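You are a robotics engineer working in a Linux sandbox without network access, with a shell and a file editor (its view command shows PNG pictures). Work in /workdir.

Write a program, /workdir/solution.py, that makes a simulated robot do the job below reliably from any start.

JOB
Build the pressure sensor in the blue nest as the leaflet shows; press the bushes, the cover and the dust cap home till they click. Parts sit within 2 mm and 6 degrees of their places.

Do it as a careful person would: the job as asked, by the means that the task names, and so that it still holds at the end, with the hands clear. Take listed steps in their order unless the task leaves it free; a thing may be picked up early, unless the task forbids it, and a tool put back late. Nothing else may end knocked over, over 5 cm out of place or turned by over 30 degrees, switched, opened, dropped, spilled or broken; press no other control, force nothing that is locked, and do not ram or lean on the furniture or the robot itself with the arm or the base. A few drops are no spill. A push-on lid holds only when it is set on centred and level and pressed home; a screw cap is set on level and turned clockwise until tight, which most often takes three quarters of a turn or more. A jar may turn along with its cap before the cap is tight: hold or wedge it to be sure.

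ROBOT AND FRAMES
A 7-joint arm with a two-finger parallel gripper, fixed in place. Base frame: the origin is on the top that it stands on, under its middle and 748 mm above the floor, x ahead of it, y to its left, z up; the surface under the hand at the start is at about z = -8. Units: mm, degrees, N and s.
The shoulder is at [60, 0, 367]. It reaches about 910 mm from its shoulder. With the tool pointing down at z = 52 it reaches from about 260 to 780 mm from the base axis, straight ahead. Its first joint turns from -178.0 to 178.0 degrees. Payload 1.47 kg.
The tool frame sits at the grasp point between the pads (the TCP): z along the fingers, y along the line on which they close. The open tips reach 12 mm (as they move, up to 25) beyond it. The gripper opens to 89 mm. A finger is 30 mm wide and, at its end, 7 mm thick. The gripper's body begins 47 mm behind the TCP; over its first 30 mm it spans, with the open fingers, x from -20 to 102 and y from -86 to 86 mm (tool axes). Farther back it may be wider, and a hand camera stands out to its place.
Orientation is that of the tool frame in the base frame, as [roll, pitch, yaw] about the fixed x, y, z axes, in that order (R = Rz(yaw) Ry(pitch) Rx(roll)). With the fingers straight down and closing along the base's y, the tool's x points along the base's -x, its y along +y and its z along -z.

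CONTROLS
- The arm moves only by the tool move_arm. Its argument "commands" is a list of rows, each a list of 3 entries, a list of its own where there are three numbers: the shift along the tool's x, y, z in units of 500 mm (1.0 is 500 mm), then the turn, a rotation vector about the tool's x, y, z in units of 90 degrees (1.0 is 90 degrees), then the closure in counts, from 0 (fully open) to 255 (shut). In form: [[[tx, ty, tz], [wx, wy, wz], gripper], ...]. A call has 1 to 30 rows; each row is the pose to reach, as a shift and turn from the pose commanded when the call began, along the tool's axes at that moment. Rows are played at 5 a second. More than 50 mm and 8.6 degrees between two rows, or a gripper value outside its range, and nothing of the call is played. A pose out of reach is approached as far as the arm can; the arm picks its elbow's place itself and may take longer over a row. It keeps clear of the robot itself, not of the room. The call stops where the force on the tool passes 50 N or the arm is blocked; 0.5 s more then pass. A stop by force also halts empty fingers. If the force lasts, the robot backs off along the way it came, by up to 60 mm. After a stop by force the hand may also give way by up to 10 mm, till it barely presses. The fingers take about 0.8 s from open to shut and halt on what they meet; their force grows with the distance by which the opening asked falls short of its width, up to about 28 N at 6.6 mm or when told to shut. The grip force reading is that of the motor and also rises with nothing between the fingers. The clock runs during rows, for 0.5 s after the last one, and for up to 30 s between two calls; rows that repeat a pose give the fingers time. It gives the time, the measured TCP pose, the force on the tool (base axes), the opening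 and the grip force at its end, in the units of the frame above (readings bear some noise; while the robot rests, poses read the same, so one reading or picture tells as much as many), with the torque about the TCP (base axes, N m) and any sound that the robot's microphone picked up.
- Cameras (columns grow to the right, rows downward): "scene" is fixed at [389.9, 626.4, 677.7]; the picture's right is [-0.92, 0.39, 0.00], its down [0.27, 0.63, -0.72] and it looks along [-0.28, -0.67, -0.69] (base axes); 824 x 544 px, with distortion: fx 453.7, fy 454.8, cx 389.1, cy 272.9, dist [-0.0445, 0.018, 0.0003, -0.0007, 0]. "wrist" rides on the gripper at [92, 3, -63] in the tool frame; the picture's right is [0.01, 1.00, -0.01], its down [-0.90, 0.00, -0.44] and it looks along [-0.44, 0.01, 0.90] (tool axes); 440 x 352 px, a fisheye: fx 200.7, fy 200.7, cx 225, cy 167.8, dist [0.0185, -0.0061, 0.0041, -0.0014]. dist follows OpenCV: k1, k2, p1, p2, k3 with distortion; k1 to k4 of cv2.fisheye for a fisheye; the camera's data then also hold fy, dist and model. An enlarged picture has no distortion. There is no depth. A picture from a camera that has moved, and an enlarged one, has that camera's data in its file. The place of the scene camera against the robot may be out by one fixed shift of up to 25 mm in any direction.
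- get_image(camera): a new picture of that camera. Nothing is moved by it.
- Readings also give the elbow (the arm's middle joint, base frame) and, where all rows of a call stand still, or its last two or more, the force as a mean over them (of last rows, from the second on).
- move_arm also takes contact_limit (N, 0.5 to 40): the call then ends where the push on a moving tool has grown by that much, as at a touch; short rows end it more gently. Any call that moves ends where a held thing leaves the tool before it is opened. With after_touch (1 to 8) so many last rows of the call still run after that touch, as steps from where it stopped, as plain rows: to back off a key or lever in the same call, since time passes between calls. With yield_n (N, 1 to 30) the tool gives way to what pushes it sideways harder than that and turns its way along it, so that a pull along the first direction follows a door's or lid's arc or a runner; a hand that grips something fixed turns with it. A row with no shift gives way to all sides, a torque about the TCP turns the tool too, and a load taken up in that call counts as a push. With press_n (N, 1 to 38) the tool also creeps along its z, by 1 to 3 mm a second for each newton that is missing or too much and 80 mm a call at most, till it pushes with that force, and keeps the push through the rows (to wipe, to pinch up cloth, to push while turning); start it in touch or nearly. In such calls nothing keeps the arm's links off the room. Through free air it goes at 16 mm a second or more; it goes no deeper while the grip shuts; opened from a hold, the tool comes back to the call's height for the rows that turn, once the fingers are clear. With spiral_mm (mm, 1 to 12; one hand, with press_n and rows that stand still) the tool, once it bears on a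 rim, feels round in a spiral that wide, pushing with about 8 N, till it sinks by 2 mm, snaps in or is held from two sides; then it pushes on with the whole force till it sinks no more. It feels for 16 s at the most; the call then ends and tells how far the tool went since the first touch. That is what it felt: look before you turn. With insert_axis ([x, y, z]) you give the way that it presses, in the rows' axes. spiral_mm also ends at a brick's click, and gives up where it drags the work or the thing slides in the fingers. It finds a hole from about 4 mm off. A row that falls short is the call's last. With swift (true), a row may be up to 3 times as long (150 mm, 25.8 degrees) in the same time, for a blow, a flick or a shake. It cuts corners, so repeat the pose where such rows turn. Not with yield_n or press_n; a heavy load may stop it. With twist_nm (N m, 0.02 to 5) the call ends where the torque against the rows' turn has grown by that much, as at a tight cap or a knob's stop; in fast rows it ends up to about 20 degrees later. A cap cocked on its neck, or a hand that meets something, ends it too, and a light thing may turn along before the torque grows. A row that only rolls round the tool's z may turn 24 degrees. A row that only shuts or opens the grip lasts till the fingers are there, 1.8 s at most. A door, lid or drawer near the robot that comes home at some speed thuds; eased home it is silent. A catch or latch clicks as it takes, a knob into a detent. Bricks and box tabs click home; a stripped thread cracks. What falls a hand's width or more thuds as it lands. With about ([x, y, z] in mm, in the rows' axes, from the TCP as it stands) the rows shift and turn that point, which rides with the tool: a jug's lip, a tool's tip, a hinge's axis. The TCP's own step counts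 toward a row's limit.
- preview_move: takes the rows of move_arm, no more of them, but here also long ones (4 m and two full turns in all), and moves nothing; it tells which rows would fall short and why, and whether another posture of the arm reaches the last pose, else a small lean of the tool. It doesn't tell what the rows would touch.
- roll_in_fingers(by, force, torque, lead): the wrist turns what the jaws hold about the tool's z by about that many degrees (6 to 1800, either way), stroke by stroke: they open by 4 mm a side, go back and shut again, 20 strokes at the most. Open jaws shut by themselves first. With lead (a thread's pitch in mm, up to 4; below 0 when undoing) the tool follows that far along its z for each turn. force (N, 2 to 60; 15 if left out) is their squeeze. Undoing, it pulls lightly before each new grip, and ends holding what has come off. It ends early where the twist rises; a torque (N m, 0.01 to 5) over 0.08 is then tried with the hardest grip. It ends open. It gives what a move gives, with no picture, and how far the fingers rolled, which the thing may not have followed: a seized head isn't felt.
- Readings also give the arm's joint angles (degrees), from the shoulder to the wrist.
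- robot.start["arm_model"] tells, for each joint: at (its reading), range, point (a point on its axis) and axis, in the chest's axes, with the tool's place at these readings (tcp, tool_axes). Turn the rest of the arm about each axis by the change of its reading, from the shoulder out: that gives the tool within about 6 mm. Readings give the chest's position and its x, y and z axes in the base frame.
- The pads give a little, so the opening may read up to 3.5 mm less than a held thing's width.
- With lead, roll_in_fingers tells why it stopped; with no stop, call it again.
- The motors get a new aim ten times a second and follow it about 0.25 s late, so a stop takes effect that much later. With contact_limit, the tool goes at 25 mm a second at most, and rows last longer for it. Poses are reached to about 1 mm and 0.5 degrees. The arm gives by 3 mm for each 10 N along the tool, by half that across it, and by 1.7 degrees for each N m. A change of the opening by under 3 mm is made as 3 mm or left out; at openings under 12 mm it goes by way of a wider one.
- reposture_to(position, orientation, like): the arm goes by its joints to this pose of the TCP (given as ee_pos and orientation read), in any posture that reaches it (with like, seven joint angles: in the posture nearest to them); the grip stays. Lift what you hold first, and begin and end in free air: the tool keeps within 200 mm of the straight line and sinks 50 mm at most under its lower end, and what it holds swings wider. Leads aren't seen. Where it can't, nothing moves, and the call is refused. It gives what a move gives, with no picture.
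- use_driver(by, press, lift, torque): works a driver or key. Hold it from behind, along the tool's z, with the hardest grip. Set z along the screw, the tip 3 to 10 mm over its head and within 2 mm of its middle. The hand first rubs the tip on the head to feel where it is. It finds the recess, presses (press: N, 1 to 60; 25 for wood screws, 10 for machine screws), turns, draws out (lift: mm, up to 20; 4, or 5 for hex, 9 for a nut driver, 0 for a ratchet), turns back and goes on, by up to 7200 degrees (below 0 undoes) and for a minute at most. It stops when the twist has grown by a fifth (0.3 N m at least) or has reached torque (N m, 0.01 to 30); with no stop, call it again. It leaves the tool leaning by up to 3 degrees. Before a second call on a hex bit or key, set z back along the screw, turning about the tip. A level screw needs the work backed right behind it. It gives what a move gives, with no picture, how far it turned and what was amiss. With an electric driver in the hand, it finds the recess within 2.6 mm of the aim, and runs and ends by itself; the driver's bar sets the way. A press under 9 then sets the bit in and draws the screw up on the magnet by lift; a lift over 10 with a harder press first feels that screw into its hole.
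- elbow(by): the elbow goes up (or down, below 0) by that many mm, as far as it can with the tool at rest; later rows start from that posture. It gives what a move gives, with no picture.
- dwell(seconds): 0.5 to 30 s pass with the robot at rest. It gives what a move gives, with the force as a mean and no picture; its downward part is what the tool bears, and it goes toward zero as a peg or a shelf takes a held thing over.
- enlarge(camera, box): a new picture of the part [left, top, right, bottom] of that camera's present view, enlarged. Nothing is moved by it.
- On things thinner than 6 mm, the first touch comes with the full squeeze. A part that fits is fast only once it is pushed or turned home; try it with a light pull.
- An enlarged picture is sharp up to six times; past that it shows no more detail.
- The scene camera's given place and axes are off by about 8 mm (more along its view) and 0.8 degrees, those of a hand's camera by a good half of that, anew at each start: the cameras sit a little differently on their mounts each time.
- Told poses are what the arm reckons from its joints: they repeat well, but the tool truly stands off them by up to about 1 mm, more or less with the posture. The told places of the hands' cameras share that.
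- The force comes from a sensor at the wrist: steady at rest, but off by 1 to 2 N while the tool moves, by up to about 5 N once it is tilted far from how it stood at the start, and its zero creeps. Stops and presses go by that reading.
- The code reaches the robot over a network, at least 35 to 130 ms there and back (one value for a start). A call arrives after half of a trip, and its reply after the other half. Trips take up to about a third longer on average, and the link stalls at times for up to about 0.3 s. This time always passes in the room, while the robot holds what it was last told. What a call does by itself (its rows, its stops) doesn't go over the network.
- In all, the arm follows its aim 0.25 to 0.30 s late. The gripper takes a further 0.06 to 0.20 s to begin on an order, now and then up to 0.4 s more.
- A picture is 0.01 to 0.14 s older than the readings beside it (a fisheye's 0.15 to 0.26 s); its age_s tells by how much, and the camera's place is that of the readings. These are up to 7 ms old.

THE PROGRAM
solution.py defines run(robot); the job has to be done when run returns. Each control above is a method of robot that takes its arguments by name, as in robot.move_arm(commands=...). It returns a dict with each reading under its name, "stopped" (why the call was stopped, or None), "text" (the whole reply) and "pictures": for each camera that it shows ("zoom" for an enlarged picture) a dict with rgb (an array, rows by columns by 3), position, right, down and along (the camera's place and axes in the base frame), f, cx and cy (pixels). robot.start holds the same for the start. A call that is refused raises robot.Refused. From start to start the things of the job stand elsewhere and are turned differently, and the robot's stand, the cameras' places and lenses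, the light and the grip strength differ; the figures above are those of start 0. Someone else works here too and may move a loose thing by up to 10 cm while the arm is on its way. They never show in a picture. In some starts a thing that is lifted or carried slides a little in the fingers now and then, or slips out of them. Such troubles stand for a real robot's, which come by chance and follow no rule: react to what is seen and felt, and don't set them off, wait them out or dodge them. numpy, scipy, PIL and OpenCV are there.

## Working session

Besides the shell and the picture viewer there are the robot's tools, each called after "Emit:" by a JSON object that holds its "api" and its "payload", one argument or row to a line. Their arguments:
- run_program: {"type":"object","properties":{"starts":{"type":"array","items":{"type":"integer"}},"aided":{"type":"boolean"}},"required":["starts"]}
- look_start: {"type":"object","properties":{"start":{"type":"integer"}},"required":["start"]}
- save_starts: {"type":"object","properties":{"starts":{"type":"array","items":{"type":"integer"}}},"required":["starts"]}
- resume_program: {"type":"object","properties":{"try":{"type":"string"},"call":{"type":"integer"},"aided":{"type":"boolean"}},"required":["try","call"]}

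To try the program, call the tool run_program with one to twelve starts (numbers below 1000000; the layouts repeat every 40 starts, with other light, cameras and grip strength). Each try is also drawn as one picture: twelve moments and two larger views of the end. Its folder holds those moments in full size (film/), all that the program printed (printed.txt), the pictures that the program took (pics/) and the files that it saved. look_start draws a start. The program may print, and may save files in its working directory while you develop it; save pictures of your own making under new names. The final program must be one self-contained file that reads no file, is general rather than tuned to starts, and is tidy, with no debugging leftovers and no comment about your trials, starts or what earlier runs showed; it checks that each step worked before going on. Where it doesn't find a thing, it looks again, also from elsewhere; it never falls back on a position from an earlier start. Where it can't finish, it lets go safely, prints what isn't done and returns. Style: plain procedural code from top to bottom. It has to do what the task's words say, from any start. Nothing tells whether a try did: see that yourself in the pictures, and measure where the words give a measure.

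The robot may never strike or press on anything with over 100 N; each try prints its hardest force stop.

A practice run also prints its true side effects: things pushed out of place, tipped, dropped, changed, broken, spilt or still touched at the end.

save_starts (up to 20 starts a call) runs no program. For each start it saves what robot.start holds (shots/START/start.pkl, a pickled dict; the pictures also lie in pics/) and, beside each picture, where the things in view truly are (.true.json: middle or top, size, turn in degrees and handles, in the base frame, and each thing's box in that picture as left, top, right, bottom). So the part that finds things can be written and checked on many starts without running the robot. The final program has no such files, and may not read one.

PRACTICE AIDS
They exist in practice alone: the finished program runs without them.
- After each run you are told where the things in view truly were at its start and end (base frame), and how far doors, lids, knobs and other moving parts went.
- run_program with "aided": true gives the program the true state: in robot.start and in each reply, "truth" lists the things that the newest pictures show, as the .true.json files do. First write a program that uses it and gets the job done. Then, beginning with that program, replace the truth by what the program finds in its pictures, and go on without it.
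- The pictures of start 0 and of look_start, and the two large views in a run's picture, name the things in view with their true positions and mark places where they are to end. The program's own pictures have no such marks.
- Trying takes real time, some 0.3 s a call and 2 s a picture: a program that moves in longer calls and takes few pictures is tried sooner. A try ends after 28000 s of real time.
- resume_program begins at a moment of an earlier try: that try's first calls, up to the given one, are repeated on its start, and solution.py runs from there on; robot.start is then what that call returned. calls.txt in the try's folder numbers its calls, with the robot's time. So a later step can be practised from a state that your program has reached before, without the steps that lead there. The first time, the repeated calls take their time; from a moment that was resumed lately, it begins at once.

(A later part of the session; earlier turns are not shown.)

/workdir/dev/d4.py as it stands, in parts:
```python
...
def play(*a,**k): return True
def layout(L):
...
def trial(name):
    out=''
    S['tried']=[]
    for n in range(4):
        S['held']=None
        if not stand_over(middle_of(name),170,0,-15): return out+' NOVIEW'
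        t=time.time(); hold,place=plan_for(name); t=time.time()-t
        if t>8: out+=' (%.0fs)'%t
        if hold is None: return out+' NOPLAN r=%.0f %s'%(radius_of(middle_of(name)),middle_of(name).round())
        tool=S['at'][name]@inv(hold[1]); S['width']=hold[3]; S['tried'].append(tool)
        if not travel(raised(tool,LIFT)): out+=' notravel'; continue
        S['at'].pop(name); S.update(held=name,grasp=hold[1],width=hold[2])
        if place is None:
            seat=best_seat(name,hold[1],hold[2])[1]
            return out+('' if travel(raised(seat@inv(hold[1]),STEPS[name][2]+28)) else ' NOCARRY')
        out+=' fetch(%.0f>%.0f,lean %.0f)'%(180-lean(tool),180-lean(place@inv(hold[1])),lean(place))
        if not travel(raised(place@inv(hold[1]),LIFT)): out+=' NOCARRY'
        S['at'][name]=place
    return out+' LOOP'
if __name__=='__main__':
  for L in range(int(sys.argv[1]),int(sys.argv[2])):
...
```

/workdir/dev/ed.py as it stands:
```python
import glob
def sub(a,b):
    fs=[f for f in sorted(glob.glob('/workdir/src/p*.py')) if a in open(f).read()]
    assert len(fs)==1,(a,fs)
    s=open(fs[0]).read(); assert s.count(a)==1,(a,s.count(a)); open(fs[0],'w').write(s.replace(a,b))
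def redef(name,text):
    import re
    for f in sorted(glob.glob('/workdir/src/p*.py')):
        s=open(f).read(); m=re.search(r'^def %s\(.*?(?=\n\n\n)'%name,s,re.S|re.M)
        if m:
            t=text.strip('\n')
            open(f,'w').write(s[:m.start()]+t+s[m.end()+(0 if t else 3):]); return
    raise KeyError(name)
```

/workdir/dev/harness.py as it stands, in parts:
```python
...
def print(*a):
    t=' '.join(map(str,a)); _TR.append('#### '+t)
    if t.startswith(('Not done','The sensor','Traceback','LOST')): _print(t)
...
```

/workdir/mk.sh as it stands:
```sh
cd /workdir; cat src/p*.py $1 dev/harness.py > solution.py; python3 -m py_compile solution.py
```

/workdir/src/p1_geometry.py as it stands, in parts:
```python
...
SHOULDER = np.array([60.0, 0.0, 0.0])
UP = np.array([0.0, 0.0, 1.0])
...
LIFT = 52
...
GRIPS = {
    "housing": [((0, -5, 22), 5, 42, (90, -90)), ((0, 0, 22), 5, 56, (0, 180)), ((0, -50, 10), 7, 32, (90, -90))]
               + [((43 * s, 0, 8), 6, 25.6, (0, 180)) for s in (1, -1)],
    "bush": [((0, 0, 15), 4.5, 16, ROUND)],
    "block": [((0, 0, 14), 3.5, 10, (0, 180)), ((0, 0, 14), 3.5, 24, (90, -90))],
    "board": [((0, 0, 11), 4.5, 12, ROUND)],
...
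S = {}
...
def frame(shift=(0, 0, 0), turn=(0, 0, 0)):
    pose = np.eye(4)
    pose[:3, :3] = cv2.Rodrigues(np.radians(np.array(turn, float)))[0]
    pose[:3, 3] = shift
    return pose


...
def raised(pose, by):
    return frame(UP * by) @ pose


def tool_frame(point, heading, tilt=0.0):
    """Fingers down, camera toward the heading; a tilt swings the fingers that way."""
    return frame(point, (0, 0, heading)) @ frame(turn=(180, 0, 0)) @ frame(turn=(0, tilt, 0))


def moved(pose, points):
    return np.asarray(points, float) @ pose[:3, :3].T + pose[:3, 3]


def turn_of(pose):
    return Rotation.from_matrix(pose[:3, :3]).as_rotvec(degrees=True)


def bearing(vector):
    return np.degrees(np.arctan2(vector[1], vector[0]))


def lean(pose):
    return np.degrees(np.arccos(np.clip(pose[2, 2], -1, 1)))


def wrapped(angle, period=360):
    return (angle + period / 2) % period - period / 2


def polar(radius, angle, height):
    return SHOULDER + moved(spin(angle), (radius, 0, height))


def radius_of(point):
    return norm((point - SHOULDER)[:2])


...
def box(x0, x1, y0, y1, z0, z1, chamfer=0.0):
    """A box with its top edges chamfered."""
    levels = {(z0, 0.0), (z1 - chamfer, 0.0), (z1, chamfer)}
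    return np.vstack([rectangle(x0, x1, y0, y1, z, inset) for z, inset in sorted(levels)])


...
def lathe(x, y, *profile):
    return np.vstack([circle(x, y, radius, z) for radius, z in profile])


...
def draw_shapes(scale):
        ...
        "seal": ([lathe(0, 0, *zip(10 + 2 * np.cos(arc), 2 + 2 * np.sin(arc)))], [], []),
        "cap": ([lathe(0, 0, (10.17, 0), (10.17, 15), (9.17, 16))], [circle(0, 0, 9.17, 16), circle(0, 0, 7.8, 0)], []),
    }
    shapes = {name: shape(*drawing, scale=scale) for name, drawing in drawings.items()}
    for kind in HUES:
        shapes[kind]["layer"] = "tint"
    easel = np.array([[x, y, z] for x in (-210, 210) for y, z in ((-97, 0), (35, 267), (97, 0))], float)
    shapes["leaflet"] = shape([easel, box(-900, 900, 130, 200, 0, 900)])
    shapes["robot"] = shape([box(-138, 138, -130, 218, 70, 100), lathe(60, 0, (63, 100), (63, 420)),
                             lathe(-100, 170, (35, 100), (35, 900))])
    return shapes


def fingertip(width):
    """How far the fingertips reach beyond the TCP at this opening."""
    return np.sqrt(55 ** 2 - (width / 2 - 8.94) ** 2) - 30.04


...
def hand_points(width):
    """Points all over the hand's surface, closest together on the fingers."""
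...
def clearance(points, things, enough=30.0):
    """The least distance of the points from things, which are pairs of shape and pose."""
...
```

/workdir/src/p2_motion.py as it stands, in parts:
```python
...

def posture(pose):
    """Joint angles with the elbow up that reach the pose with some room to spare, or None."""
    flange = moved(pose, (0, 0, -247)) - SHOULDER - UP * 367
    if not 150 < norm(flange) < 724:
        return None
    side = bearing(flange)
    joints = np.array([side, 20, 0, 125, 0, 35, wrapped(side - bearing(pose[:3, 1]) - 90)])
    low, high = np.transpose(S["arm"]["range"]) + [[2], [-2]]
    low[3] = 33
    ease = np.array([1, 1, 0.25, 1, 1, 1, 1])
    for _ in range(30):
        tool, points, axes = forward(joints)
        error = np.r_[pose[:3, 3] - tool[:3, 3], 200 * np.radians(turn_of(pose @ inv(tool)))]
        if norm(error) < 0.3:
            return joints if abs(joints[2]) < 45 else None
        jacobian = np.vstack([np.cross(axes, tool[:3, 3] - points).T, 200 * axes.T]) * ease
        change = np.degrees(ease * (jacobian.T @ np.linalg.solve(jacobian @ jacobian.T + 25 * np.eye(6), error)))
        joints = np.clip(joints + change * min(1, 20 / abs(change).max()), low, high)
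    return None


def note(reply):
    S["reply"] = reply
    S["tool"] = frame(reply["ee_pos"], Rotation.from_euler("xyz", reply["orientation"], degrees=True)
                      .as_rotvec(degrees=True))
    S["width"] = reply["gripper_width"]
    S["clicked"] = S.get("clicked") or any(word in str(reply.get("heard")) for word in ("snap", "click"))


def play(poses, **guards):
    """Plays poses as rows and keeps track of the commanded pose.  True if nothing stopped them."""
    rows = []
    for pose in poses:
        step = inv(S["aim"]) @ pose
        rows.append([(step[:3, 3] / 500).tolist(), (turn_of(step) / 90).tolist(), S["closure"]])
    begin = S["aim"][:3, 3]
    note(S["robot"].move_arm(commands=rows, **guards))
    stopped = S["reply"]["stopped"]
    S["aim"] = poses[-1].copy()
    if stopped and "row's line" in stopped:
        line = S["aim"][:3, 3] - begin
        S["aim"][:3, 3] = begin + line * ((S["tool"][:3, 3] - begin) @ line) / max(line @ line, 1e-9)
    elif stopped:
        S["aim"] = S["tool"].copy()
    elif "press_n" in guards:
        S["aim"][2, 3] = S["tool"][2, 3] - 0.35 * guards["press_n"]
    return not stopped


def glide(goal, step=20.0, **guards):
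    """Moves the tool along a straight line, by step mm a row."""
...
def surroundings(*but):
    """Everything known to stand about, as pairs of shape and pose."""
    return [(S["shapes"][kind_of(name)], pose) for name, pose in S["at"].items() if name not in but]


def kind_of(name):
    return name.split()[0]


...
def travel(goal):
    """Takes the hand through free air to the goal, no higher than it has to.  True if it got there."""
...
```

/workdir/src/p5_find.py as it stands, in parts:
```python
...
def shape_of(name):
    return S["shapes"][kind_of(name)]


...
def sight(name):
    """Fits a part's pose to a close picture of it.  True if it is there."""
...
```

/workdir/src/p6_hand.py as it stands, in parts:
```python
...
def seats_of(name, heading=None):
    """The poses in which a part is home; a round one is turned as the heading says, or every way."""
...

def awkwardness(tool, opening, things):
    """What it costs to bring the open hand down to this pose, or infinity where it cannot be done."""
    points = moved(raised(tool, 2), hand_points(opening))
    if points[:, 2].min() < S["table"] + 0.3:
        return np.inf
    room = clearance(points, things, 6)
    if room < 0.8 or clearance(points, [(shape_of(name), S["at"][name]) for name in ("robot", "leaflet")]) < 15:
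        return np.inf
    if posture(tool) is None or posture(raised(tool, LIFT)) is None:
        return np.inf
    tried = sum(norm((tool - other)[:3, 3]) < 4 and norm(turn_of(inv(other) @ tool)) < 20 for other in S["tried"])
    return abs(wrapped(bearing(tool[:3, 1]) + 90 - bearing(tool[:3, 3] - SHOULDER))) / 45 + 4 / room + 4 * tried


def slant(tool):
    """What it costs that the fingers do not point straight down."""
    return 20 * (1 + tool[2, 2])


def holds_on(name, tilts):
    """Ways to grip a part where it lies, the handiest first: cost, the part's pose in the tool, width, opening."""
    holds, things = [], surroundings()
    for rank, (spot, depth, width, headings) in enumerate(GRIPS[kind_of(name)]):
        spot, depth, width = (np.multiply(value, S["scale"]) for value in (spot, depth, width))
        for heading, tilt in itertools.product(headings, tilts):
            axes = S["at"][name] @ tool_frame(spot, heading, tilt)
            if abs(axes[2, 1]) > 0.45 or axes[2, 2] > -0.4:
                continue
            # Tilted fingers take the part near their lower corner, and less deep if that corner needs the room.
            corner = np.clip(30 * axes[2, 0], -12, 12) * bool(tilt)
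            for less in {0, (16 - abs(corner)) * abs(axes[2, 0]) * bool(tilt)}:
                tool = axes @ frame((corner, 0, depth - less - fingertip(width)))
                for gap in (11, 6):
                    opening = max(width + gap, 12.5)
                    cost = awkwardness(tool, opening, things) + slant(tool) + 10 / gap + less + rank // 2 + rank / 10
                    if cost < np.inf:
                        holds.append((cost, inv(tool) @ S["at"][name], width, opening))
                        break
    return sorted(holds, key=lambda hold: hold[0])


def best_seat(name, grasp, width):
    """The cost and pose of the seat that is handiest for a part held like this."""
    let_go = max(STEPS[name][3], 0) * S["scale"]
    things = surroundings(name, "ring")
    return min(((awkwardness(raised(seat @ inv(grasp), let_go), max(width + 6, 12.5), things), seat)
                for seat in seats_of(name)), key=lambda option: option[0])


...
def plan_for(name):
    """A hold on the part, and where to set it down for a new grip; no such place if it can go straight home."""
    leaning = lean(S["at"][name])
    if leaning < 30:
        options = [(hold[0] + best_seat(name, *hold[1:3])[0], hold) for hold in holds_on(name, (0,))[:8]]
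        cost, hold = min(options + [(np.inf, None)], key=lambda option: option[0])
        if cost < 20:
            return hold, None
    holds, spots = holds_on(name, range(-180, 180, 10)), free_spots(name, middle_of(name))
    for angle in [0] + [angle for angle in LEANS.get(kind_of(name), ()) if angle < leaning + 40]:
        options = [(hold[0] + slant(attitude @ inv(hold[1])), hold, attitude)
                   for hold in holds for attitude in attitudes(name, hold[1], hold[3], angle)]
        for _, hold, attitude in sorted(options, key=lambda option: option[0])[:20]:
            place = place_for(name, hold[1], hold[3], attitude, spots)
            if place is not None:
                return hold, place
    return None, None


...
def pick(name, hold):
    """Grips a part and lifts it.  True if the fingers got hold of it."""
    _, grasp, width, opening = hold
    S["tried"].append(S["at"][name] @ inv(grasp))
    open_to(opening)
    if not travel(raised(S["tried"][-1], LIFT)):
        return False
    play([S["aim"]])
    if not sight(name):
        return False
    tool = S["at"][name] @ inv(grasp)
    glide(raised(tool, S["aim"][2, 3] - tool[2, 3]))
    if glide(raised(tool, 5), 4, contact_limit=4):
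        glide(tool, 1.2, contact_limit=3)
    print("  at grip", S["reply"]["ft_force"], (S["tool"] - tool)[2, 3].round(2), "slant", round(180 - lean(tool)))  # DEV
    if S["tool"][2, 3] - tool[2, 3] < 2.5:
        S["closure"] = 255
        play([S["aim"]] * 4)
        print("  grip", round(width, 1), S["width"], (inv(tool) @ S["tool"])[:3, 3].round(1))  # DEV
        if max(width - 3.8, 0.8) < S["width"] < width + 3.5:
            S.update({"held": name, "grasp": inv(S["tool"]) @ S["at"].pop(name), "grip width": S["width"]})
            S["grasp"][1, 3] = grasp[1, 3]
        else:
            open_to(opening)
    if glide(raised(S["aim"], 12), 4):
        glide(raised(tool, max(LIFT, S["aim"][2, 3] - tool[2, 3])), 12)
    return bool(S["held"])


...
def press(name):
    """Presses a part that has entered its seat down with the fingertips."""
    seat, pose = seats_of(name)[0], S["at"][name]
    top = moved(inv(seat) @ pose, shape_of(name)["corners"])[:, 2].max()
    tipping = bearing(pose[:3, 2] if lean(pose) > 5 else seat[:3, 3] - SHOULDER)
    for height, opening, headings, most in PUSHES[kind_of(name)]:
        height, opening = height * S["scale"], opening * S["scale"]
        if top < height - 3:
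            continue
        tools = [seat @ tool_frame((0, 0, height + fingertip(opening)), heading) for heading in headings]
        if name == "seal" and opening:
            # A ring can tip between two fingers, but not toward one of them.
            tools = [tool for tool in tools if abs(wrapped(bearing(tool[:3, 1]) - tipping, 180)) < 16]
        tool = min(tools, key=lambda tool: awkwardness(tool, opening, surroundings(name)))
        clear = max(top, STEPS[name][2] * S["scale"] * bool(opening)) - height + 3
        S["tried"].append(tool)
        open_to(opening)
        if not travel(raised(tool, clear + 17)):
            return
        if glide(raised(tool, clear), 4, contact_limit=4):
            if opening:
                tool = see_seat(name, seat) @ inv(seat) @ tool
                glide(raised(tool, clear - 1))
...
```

```bash
cd /workdir && cat > /tmp/q.py <<'E'
exec(open('/workdir/dev/d4.py').read().split("if __name__")[0])
import inspect
src=open('/workdir/src/p2_motion.py').read()
a=src.index('def posture'); b=src.index('def note')
exec(src[a:b].replace('def posture(pose)','def post2(pose,j5)').replace('125, 0, 35','125, j5, 35').replace('- 90)])','- 90+0)])').replace(' if abs(joints[2]) < 45 else None',''))
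layout(19)
print([ (n,round(radius_of(seats_of(n)[0][:3,3]))) for n in ['housing']])
for r in (230,215,200,190,170,150):
  for z in (45,100):
    p=tool_frame(polar(r,-10,z),-10)
    print(r,z,[None if (j:=post2(p,j5)) is None else j.round().tolist() for j5 in (0,20,45,80)])
E
python3 /tmp/q.py
```

```text
[('housing', 224)]
230 45 [[-10.0, 13.0, 0.0, 174.0, -0.0, -7.0, 0.0], [-12.0, 13.0, 5.0, 174.0, 10.0, -7.0, -7.0], [-15.0, 14.0, 16.0, 172.0, 36.0, -6.0, -26.0], [2.0, 16.0, 7.0, 165.0, 80.0, -2.0, -61.0]]
230 100 [[-10.0, -9.0, 0.0, 177.0, 0.0, 12.0, 0.0], [-10.0, -9.0, 0.0, 177.0, 0.0, 12.0, -0.0], [-10.0, -9.0, 0.0, 177.0, 0.0, 12.0, -0.0], [-10.0, -9.0, 1.0, 177.0, 0.0, 12.0, -0.0]]
215 45 [[-10.0, 12.0, 0.0, 176.0, -0.0, -9.0, 0.0], [-12.0, 12.0, 4.0, 176.0, 6.0, -9.0, -4.0], [-19.0, 13.0, 18.0, 175.0, 27.0, -9.0, -19.0], [5.0, 16.0, 5.0, 164.0, 96.0, -1.0, -76.0]]
215 100 [None, None, None, None]
200 45 [[-10.0, 12.0, 0.0, 179.0, -0.0, -11.0, 0.0], [-12.0, 12.0, 3.0, 179.0, 3.0, -11.0, -2.0], [-19.0, 12.0, 14.0, 178.0, 15.0, -11.0, -11.0], [7.0, 16.0, 4.0, 164.0, 108.0, -1.0, -88.0]]
200 100 [None, None, None, None]
190 45 [None, None, None, [8.0, 16.0, 2.0, 164.0, 116.0, -1.0, -95.0]]
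190 100 [None, None, None, None]
170 45 [None, None, None, [11.0, 16.0, -0.0, 164.0, 129.0, 0.0, -109.0]]
170 100 [None, None, None, None]
150 45 [None, None, [13.0, 15.0, -4.0, 166.0, 140.0, 1.0, -120.0], [12.0, 15.0, -3.0, 166.0, 140.0, 1.0, -121.0]]
150 100 [None, None, None, None]
```

```bash
cd /workdir && cp -r src /tmp/src_bak1 && cat > /tmp/e.py <<'E'
exec(open('/workdir/dev/ed.py').read())
sub('''box(-138, 138, -130, 218, 70, 100), lathe(60, 0, (63, 100), (63, 420)),
                             lathe(-100, 170, (35, 100), (35, 900))''','''box(-138, 137, -130, 217, 66, 98), lathe(60, 0, (63, 98), (63, 420)),
                             lathe(-100, 170, (35, 98), (35, 900))''')
sub('''def tool_frame(''','''def backed(tool, by):
    return tool @ frame(-UP * by)


def tool_frame(''')
redef('awkwardness','''
def awkwardness(tool, opening, things):
    """What it costs to bring the open hand down to this pose, or infinity where it cannot be done."""
    points = moved(raised(tool, 2), hand_points(opening))
    if points[:, 2].min() < S["table"] + 0.3:
        return np.inf
    room = clearance(points, things, 6)
    if room < 0.8 or clearance(points, [(shape_of("leaflet"), S["at"]["leaflet"])]) < 15:
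        return np.inf
    beside = clearance(np.vstack([points, points + 9 * UP]), [(shape_of("robot"), S["at"]["robot"])], 15)
    if beside < 6 or posture(tool) is None or posture(backed(tool, LIFT)) is None:
        return np.inf
    tried = sum(norm((tool - other)[:3, 3]) < 4 and norm(turn_of(inv(other) @ tool)) < 20 for other in S["tried"])
    twist = abs(wrapped(bearing(tool[:3, 1]) + 90 - bearing(tool[:3, 3] - SHOULDER)))
    return twist / 45 + 4 / room + (15 - beside) / 3 + 4 * tried
''')
redef('holds_on','''
def holds_on(name, tilts):
    """Ways to grip a part where it lies, the handiest first: cost, the part's pose in the tool, width, opening."""
    holds, things = [], surroundings()
    for rank, (spot, depth, width, headings) in enumerate(GRIPS[kind_of(name)]):
        spot, depth, width = (np.multiply(value, S["scale"]) for value in (spot, depth, width))
        for heading, tilt in itertools.product(headings, tilts):
            axes = S["at"][name] @ tool_frame(spot, heading, tilt)
            if abs(axes[2, 1]) > 0.45 or axes[2, 2] > -0.4:
                continue
            # Tilted fingers best take the part near their lower corner, and less deep if that corner needs the room.
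            dip = axes[2, 0] * bool(tilt)
            ways = {(corner, share * (16 - abs(corner)) * abs(dip), gap): None
                    for corner in (np.clip(30 * dip, -12, 12), 0) for share in (0, 0.5, 1) for gap in (11, 6)}
            for corner, less, gap in ways:
                tool, opening = axes @ frame((corner, 0, depth - less - fingertip(width))), max(width + gap, 12.5)
                cost = awkwardness(tool, opening, things) + slant(tool) + 10 / gap + less + rank // 2 + rank / 10
                if cost < np.inf:
                    holds.append((cost, inv(tool) @ S["at"][name], width, opening))
                    break
    return sorted(holds, key=lambda hold: hold[0])
''')
sub('''    if leaning < 30:
        options = [(hold[0] + best_seat(name, *hold[1:3])[0], hold) for hold in holds_on(name, (0,))[:8]]
        cost, hold = min(options + [(np.inf, None)], key=lambda option: option[0])
        if cost < 20:
            return hold, None
''','''    for tilts in ((0,), (15, -15)) if leaning < 30 else ():
        options = [(hold[0] + best_seat(name, *hold[1:3])[0], hold) for hold in holds_on(name, tilts)[:10]]
        cost, hold = min(options + [(np.inf, None)], key=lambda option: option[0])
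        if cost < 20:
            return hold, None
        if not options:
            break
''')
sub('''    if not travel(raised(S["tried"][-1], LIFT)):
        return False
    play([S["aim"]])
    if not sight(name):
        return False
    tool = S["at"][name] @ inv(grasp)
    glide(raised(tool, S["aim"][2, 3] - tool[2, 3]))
    if glide(raised(tool, 5), 4, contact_limit=4):''','''    if not travel(backed(S["tried"][-1], LIFT)):
        return False
    play([S["aim"]])
    if not sight(name):
        return False
    tool = S["at"][name] @ inv(grasp)
    glide(backed(tool, LIFT))
    if glide(backed(tool, 5), 4, contact_limit=4):''')
sub('''    if S["tool"][2, 3] - tool[2, 3] < 2.5:
        S["closure"] = 255''','''    if (inv(S["tool"]) @ tool)[2, 3] < 2.5:
        S["closure"] = 255''')
sub('''    if glide(raised(S["aim"], 12), 4):
        glide(raised(tool, max(LIFT, S["aim"][2, 3] - tool[2, 3])), 12)
    return bool(S["held"])''','''    if not S["held"] or glide(raised(S["aim"], 11), 4):
        glide(raised(backed(tool, LIFT - 11), 11), 12)
    return bool(S["held"])''')
sub('''    begin = S["aim"][:3, 3]
    note(''','''    begin = S["aim"][:3, 3]
    if "press_n" in guards:
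        guards["insert_axis"] = (-S["aim"][2, :3]).tolist()
    note(''')
sub('''        tools = [seat @ tool_frame((0, 0, height + fingertip(opening)), heading) for heading in headings]
''','''        tools = [seat @ tool_frame(UP * height, heading, tilt) @ frame((14 * np.sign(tilt), 0, -fingertip(opening)))
                 for heading in headings for tilt in (0, 12, -12, 20, -20)]
''')
sub('''        tool = min(tools, key=lambda tool: awkwardness(tool, opening, surroundings(name)))
''','''        tool = min(tools, key=lambda tool: awkwardness(tool, opening, surroundings(name)) + 20 * slant(tool))
''')
E
python3 /tmp/e.py; sed -i 's/travel(raised(tool,LIFT))/travel(backed(tool,LIFT))/' dev/d4.py
python3 - <<'E'
s=open('/workdir/dev/d4.py').read()
s=s.replace("return out+('' if travel","if lean(tool)<175: out+=' tilted %.0f'%(180-lean(tool))\n            return out+('' if travel")
open('/workdir/dev/d4.py','w').write(s)
E
(for L in 19 22 32; do python3 dev/d4.py $L $((L+1)); done) > /tmp/o1 & (for L in 20 25 26 6; do python3 dev/d4.py $L $((L+1)); done) > /tmp/o2; wait; cat /tmp/o1 /tmp/o2
```

```text
19  | housing tilted 15 | bush 1 tilted 15
22 
32  | housing tilted 15 | gasket fetch(20>20,lean 0) | seal NOPLAN r=734 [761. 216.   8.]
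20  | housing fetch(20>20,lean 0) | ring fetch(10>10,lean 0) | seal (9s) fetch(30>30,lean 0) | cap fetch(30>30,lean 0)
25  | bush 2 fetch(20>20,lean 0) | board (12s) fetch(10>10,lean 0) | cap fetch(30>30,lean 0)
26  | bush 1 fetch(30>30,lean 0) | seal (10s) NOPLAN r=188 [203. 122.  16.]
6  | housing tilted 15 | bush 2 fetch(10>10,lean 0)
```

```bash
cd /workdir && cat > /tmp/e.py <<'E'
exec(open('/workdir/dev/ed.py').read())
redef('holds_on','''
def holds_on(name, tilts):
    """Ways to grip a part where it lies, the handiest first: cost, the part's pose in the tool, width, opening."""
    holds, things = [], surroundings()
    for rank, (spot, depth, width, headings) in enumerate(GRIPS[kind_of(name)]):
        spot, depth, width = (np.multiply(value, S["scale"]) for value in (spot, depth, width))
        for heading, tilt, shallow in itertools.product(headings, tilts, (0, 0.5, 1)):
            axes = S["at"][name] @ tool_frame(spot, heading, tilt)
            if abs(axes[2, 1]) > 0.45 or axes[2, 2] > -0.4 or shallow and not tilt:
                continue
            # Tilted fingers best take the part near their lower corner, and less deep if that corner needs the room.
            for corner, gap in itertools.product((np.clip(30 * axes[2, 0], -12, 12), 0) if tilt else [0], (11, 6)):
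                less, opening = shallow * (16 - abs(corner)) * abs(axes[2, 0]), max(width + gap, 12.5)
                tool = axes @ frame((corner, 0, depth - less - fingertip(width)))
                cost = awkwardness(tool, opening, things) + slant(tool) + 10 / gap + less + rank // 2 + rank / 10
                if cost < np.inf:
                    holds.append((cost, inv(tool) @ S["at"][name], width, opening))
                    break
    return sorted(holds, key=lambda hold: hold[0])
''')
E
python3 /tmp/e.py
(for L in 19 22 32 6; do python3 dev/d4.py $L $((L+1)); done) > /tmp/o1 & (for L in 20 25 26; do python3 dev/d4.py $L $((L+1)); done) > /tmp/o2; wait; cat /tmp/o1 /tmp/o2; sh mk.sh
```

```text
19  | housing tilted 15 | bush 1 tilted 15
22 
32  | housing tilted 15 | gasket fetch(20>20,lean 0) | seal fetch(10>10,lean 0)
6  | housing tilted 15 | bush 2 fetch(10>10,lean 0)
20  | housing fetch(20>20,lean 0) | ring fetch(10>10,lean 0) | seal (9s) fetch(10>10,lean 0) | cap fetch(30>30,lean 0)
25  | bush 2 fetch(20>20,lean 0) | board (13s) fetch(10>10,lean 0) | cap fetch(30>30,lean 0)
26  | bush 1 fetch(30>30,lean 0) | seal (11s) fetch(10>10,lean 0)
```

Emit:
{"api": "run_program", "payload": {
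  "starts": [99,100,105,106,86,112],
  "aided": true
}}

```text
start 99: the program ran to its end; ended at 656 s after 498 calls; force stops 1, the hardest at 70 N; side effects: none; picture: runs/032_start99/film.png
truly, at the start (base frame, mm): open housing middle [235.0, 102.0, 10.0], turned -20.0 degrees; contact block middle [425.0, -40.0, 7.0], turned 25.0 degrees; circuit board middle [504.0, -157.0, 13.0], turned -31.0 degrees; gel ring middle [480.0, -251.0, 17.0], turned -36.0 degrees; cover gasket middle [589.0, -241.0, 15.0], turned -39.0 degrees; stem seal middle [521.0, -281.0, 15.0], turned -46.0 degrees; stem cover middle [167.0, 279.0, 21.0], turned 80.0 degrees; flanged bush middle [392.0, 37.0, 6.0], turned -150.0 degrees; flanged bush middle [624.0, -391.0, 6.0], turned -167.0 degrees; dust cap middle [698.0, -217.0, 6.0], turned 109.0 degrees; leaflet middle [507.0, 172.0, 130.0], turned -47.0 degrees
truly, at the end (base frame, mm): open housing middle [303.0, -51.0, 23.0], turned -49.0 degrees; cover gasket middle [313.0, -43.0, 28.0], turned -48.0 degrees; stem seal middle [313.0, -42.0, 56.0], turned -19.0 degrees; stem cover middle [313.0, -43.0, 54.0], turned -49.0 degrees; flanged bush middle [286.0, -12.0, 20.0], turned 159.0 degrees; flanged bush middle [340.0, -73.0, 20.0], turned 174.0 degrees; dust cap middle [313.0, -43.0, 72.0], turned 122.0 degrees; leaflet middle [507.0, 172.0, 130.0], turned -47.0 degrees; kitting board middle [504.0, -215.0, 7.0], turned -36.0 degrees
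The sensor is built.
real 732 cpu 65

start 100: the program ran to its end; ended at 1086 s after 703 calls; force stops 0; side effects: none; picture: runs/032_start100/film.png
truly, at the start (base frame, mm): open housing middle [166.0, 763.0, 10.0], turned -94.0 degrees; contact block middle [116.0, 303.0, 15.0], turned 15.0 degrees; circuit board middle [217.0, 340.0, 13.0], turned -79.0 degrees; gel ring middle [168.0, 201.0, 17.0], turned -67.0 degrees; cover gasket middle [267.0, 162.0, 15.0], turned 114.0 degrees; stem seal middle [188.0, 154.0, 15.0], turned -67.0 degrees; stem cover middle [336.0, 565.0, 21.0], turned -75.0 degrees; flanged bush middle [125.0, 622.0, 6.0], turned -50.0 degrees; flanged bush middle [444.0, 323.0, 6.0], turned 111.0 degrees; dust cap middle [60.0, 232.0, 6.0], turned -98.0 degrees
truly, at the end (base frame, mm): open housing middle [200.0, 510.0, 22.0], turned -86.0 degrees; cover gasket middle [214.0, 512.0, 28.0], turned 94.0 degrees; stem seal middle [348.0, 223.0, 0.0], turned 180.0 degrees; stem cover middle [213.0, 511.0, 54.0], turned -86.0 degrees; flanged bush middle [210.0, 552.0, 20.0], turned -46.0 degrees; flanged bush middle [216.0, 471.0, 20.0], turned 162.0 degrees; dust cap middle [60.0, 232.0, 6.0], turned -98.0 degrees; kitting board middle [208.0, 220.0, 7.0], turned -67.0 degrees
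LOST housing 0.0 [225. 717.  60.]
Not done: the seal could not be fitted, nor what follows it.
real 1099 cpu 187

start 105: the program ran to its end; ended at 822 s after 536 calls; force stops 0; side effects: none; picture: runs/032_start105/film.png
truly, at the start (base frame, mm): open housing middle [155.0, 526.0, 11.0], turned -44.0 degrees; contact block middle [370.0, 114.0, 15.0], turned -94.0 degrees; circuit board middle [228.0, -106.0, 5.0], turned 90.0 degrees; gel ring middle [291.0, 108.0, 17.0], turned -80.0 degrees; cover gasket middle [372.0, 49.0, 15.0], turned 94.0 degrees; stem seal middle [299.0, 61.0, 15.0], turned 116.0 degrees; stem cover middle [426.0, 460.0, 21.0], turned -61.0 degrees; flanged bush middle [376.0, 346.0, 7.0], turned -165.0 degrees; flanged bush middle [197.0, 271.0, 7.0], turned 56.0 degrees; dust cap middle [144.0, 127.0, 6.0], turned 142.0 degrees
truly, at the end (base frame, mm): open housing middle [237.0, 379.0, 22.0], turned -87.0 degrees; cover gasket middle [250.0, 380.0, 27.0], turned 93.0 degrees; stem seal middle [250.0, 380.0, 53.0], turned 164.0 degrees; stem cover middle [250.0, 380.0, 52.0], turned -87.0 degrees; flanged bush middle [248.0, 418.0, 19.0], turned -108.0 degrees; flanged bush middle [252.0, 341.0, 19.0], turned 84.0 degrees; dust cap middle [250.0, 380.0, 69.0], turned 86.0 degrees; kitting board middle [334.0, 116.0, 7.0], turned -78.0 degrees; leaflet middle [604.0, 283.0, 131.0], turned -94.0 degrees
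The sensor is built.
real 976 cpu 115

start 106: the program ran to its end; ended at 1056 s after 707 calls; force stops 3, the hardest at 50 N; side effects: none; picture: runs/032_start106/film.png
truly, at the start (base frame, mm): open housing middle [254.0, 582.0, 11.0], turned -9.0 degrees; contact block middle [438.0, 230.0, 8.0], turned 108.0 degrees; circuit board middle [384.0, 416.0, 6.0], turned 108.0 degrees; gel ring middle [213.0, 173.0, 18.0], turned -102.0 degrees; cover gasket middle [273.0, 82.0, 16.0], turned 103.0 degrees; stem seal middle [203.0, 122.0, 16.0], turned 83.0 degrees; stem cover middle [381.0, 615.0, 22.0], turned 155.0 degrees; flanged bush middle [144.0, 208.0, 7.0], turned 118.0 degrees; flanged bush middle [448.0, 126.0, 7.0], turned -166.0 degrees; dust cap middle [325.0, -53.0, 7.0], turned -117.0 degrees; leaflet middle [600.0, 447.0, 131.0], turned -96.0 degrees; kitting board middle [257.0, 166.0, 8.0], turned -102.0 degrees
truly, at the end (base frame, mm): open housing middle [261.0, 410.0, 24.0], turned -94.0 degrees; cover gasket middle [275.0, 409.0, 30.0], turned 86.0 degrees; stem seal middle [391.0, 102.0, 0.0], turned -60.0 degrees; stem cover middle [275.0, 409.0, 56.0], turned 86.0 degrees; flanged bush middle [272.0, 367.0, 21.0], turned 76.0 degrees; dust cap middle [325.0, -53.0, 7.0], turned -117.0 degrees; kitting board middle [257.0, 166.0, 8.0], turned -101.0 degrees
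Not done: the seal could not be fitted, nor what follows it.
real 1043 cpu 197

start 86: the program ran to its end; ended at 176 s after 155 calls; force stops 0; side effects: none; picture: runs/032_start86/film.png
truly, at the start (base frame, mm): open housing middle [182.0, 114.0, 4.0], turned 14.0 degrees; contact block middle [658.0, 106.0, 0.0], turned 107.0 degrees; circuit board middle [567.0, 77.0, -2.0], turned 91.0 degrees; gel ring middle [606.0, 301.0, 10.0], turned -19.0 degrees; cover gasket middle [712.0, 348.0, 8.0], turned 167.0 degrees; stem seal middle [655.0, 283.0, 8.0], turned 173.0 degrees; stem cover middle [85.0, 349.0, 15.0], turned -137.0 degrees; flanged bush middle [202.0, 270.0, -1.0], turned 69.0 degrees; flanged bush middle [768.0, 221.0, -1.0], turned 131.0 degrees; dust cap middle [568.0, 325.0, 7.0], turned 13.0 degrees
truly, at the end (base frame, mm): open housing middle [255.0, 186.0, 16.0], turned 6.0 degrees; contact block middle [658.0, 106.0, 0.0], turned 107.0 degrees; circuit board middle [567.0, 77.0, -2.0], turned 91.0 degrees; gel ring middle [606.0, 301.0, 10.0], turned -19.0 degrees; cover gasket middle [712.0, 348.0, 8.0], turned 167.0 degrees; stem seal middle [655.0, 283.0, 8.0], turned 173.0 degrees; stem cover middle [85.0, 349.0, 15.0], turned -137.0 degrees; flanged bush middle [202.0, 270.0, -1.0], turned 69.0 degrees; flanged bush middle [768.0, 221.0, -1.0], turned 131.0 degrees; dust cap middle [568.0, 325.0, 7.0], turned 13.0 degrees; kitting board middle [618.0, 343.0, 0.0], turned -19.0 degrees
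LOST housing 0.0 [316. 222.  65.]
Not done: the housing could not be fitted, nor what follows it.
real 179 cpu 35

start 112: the program ran to its end; ended at 1096 s after 768 calls; force stops 1, the hardest at 50 N; side effects: none; picture: runs/032_start112/film.png
truly, at the start (base frame, mm): open housing middle [182.0, 199.0, 3.0], turned -140.0 degrees; contact block middle [569.0, 274.0, 0.0], turned 173.0 degrees; circuit board middle [609.0, 15.0, -2.0], turned -52.0 degrees; gel ring middle [712.0, 217.0, 10.0], turned -170.0 degrees; cover gasket middle [794.0, 291.0, 8.0], turned -168.0 degrees; stem seal middle [761.0, 216.0, 8.0], turned -1.0 degrees; stem cover middle [3.0, 345.0, 14.0], turned -149.0 degrees; flanged bush middle [600.0, 151.0, -1.0], turned -162.0 degrees; flanged bush middle [487.0, 103.0, -1.0], turned -178.0 degrees; dust cap middle [718.0, 250.0, 7.0], turned -109.0 degrees; kitting board middle [710.0, 259.0, 0.0], turned -1.0 degrees; leaflet middle [311.0, 531.0, 123.0], turned 9.0 degrees
truly, at the end (base frame, mm): open housing middle [403.0, 224.0, 15.0], turned -2.0 degrees; cover gasket middle [404.0, 237.0, 21.0], turned 179.0 degrees; stem seal middle [607.0, 125.0, -7.0], turned -29.0 degrees; stem cover middle [403.0, 237.0, 46.0], turned 179.0 degrees; flanged bush middle [443.0, 236.0, 12.0], turned -177.0 degrees; flanged bush middle [363.0, 238.0, 12.0], turned 165.0 degrees; dust cap middle [719.0, 247.0, 7.0], turned -110.0 degrees; kitting board middle [712.0, 256.0, 0.0], turned -2.0 degrees
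Not done: the seal could not be fitted, nor what follows it.
real 1129 cpu 190
```

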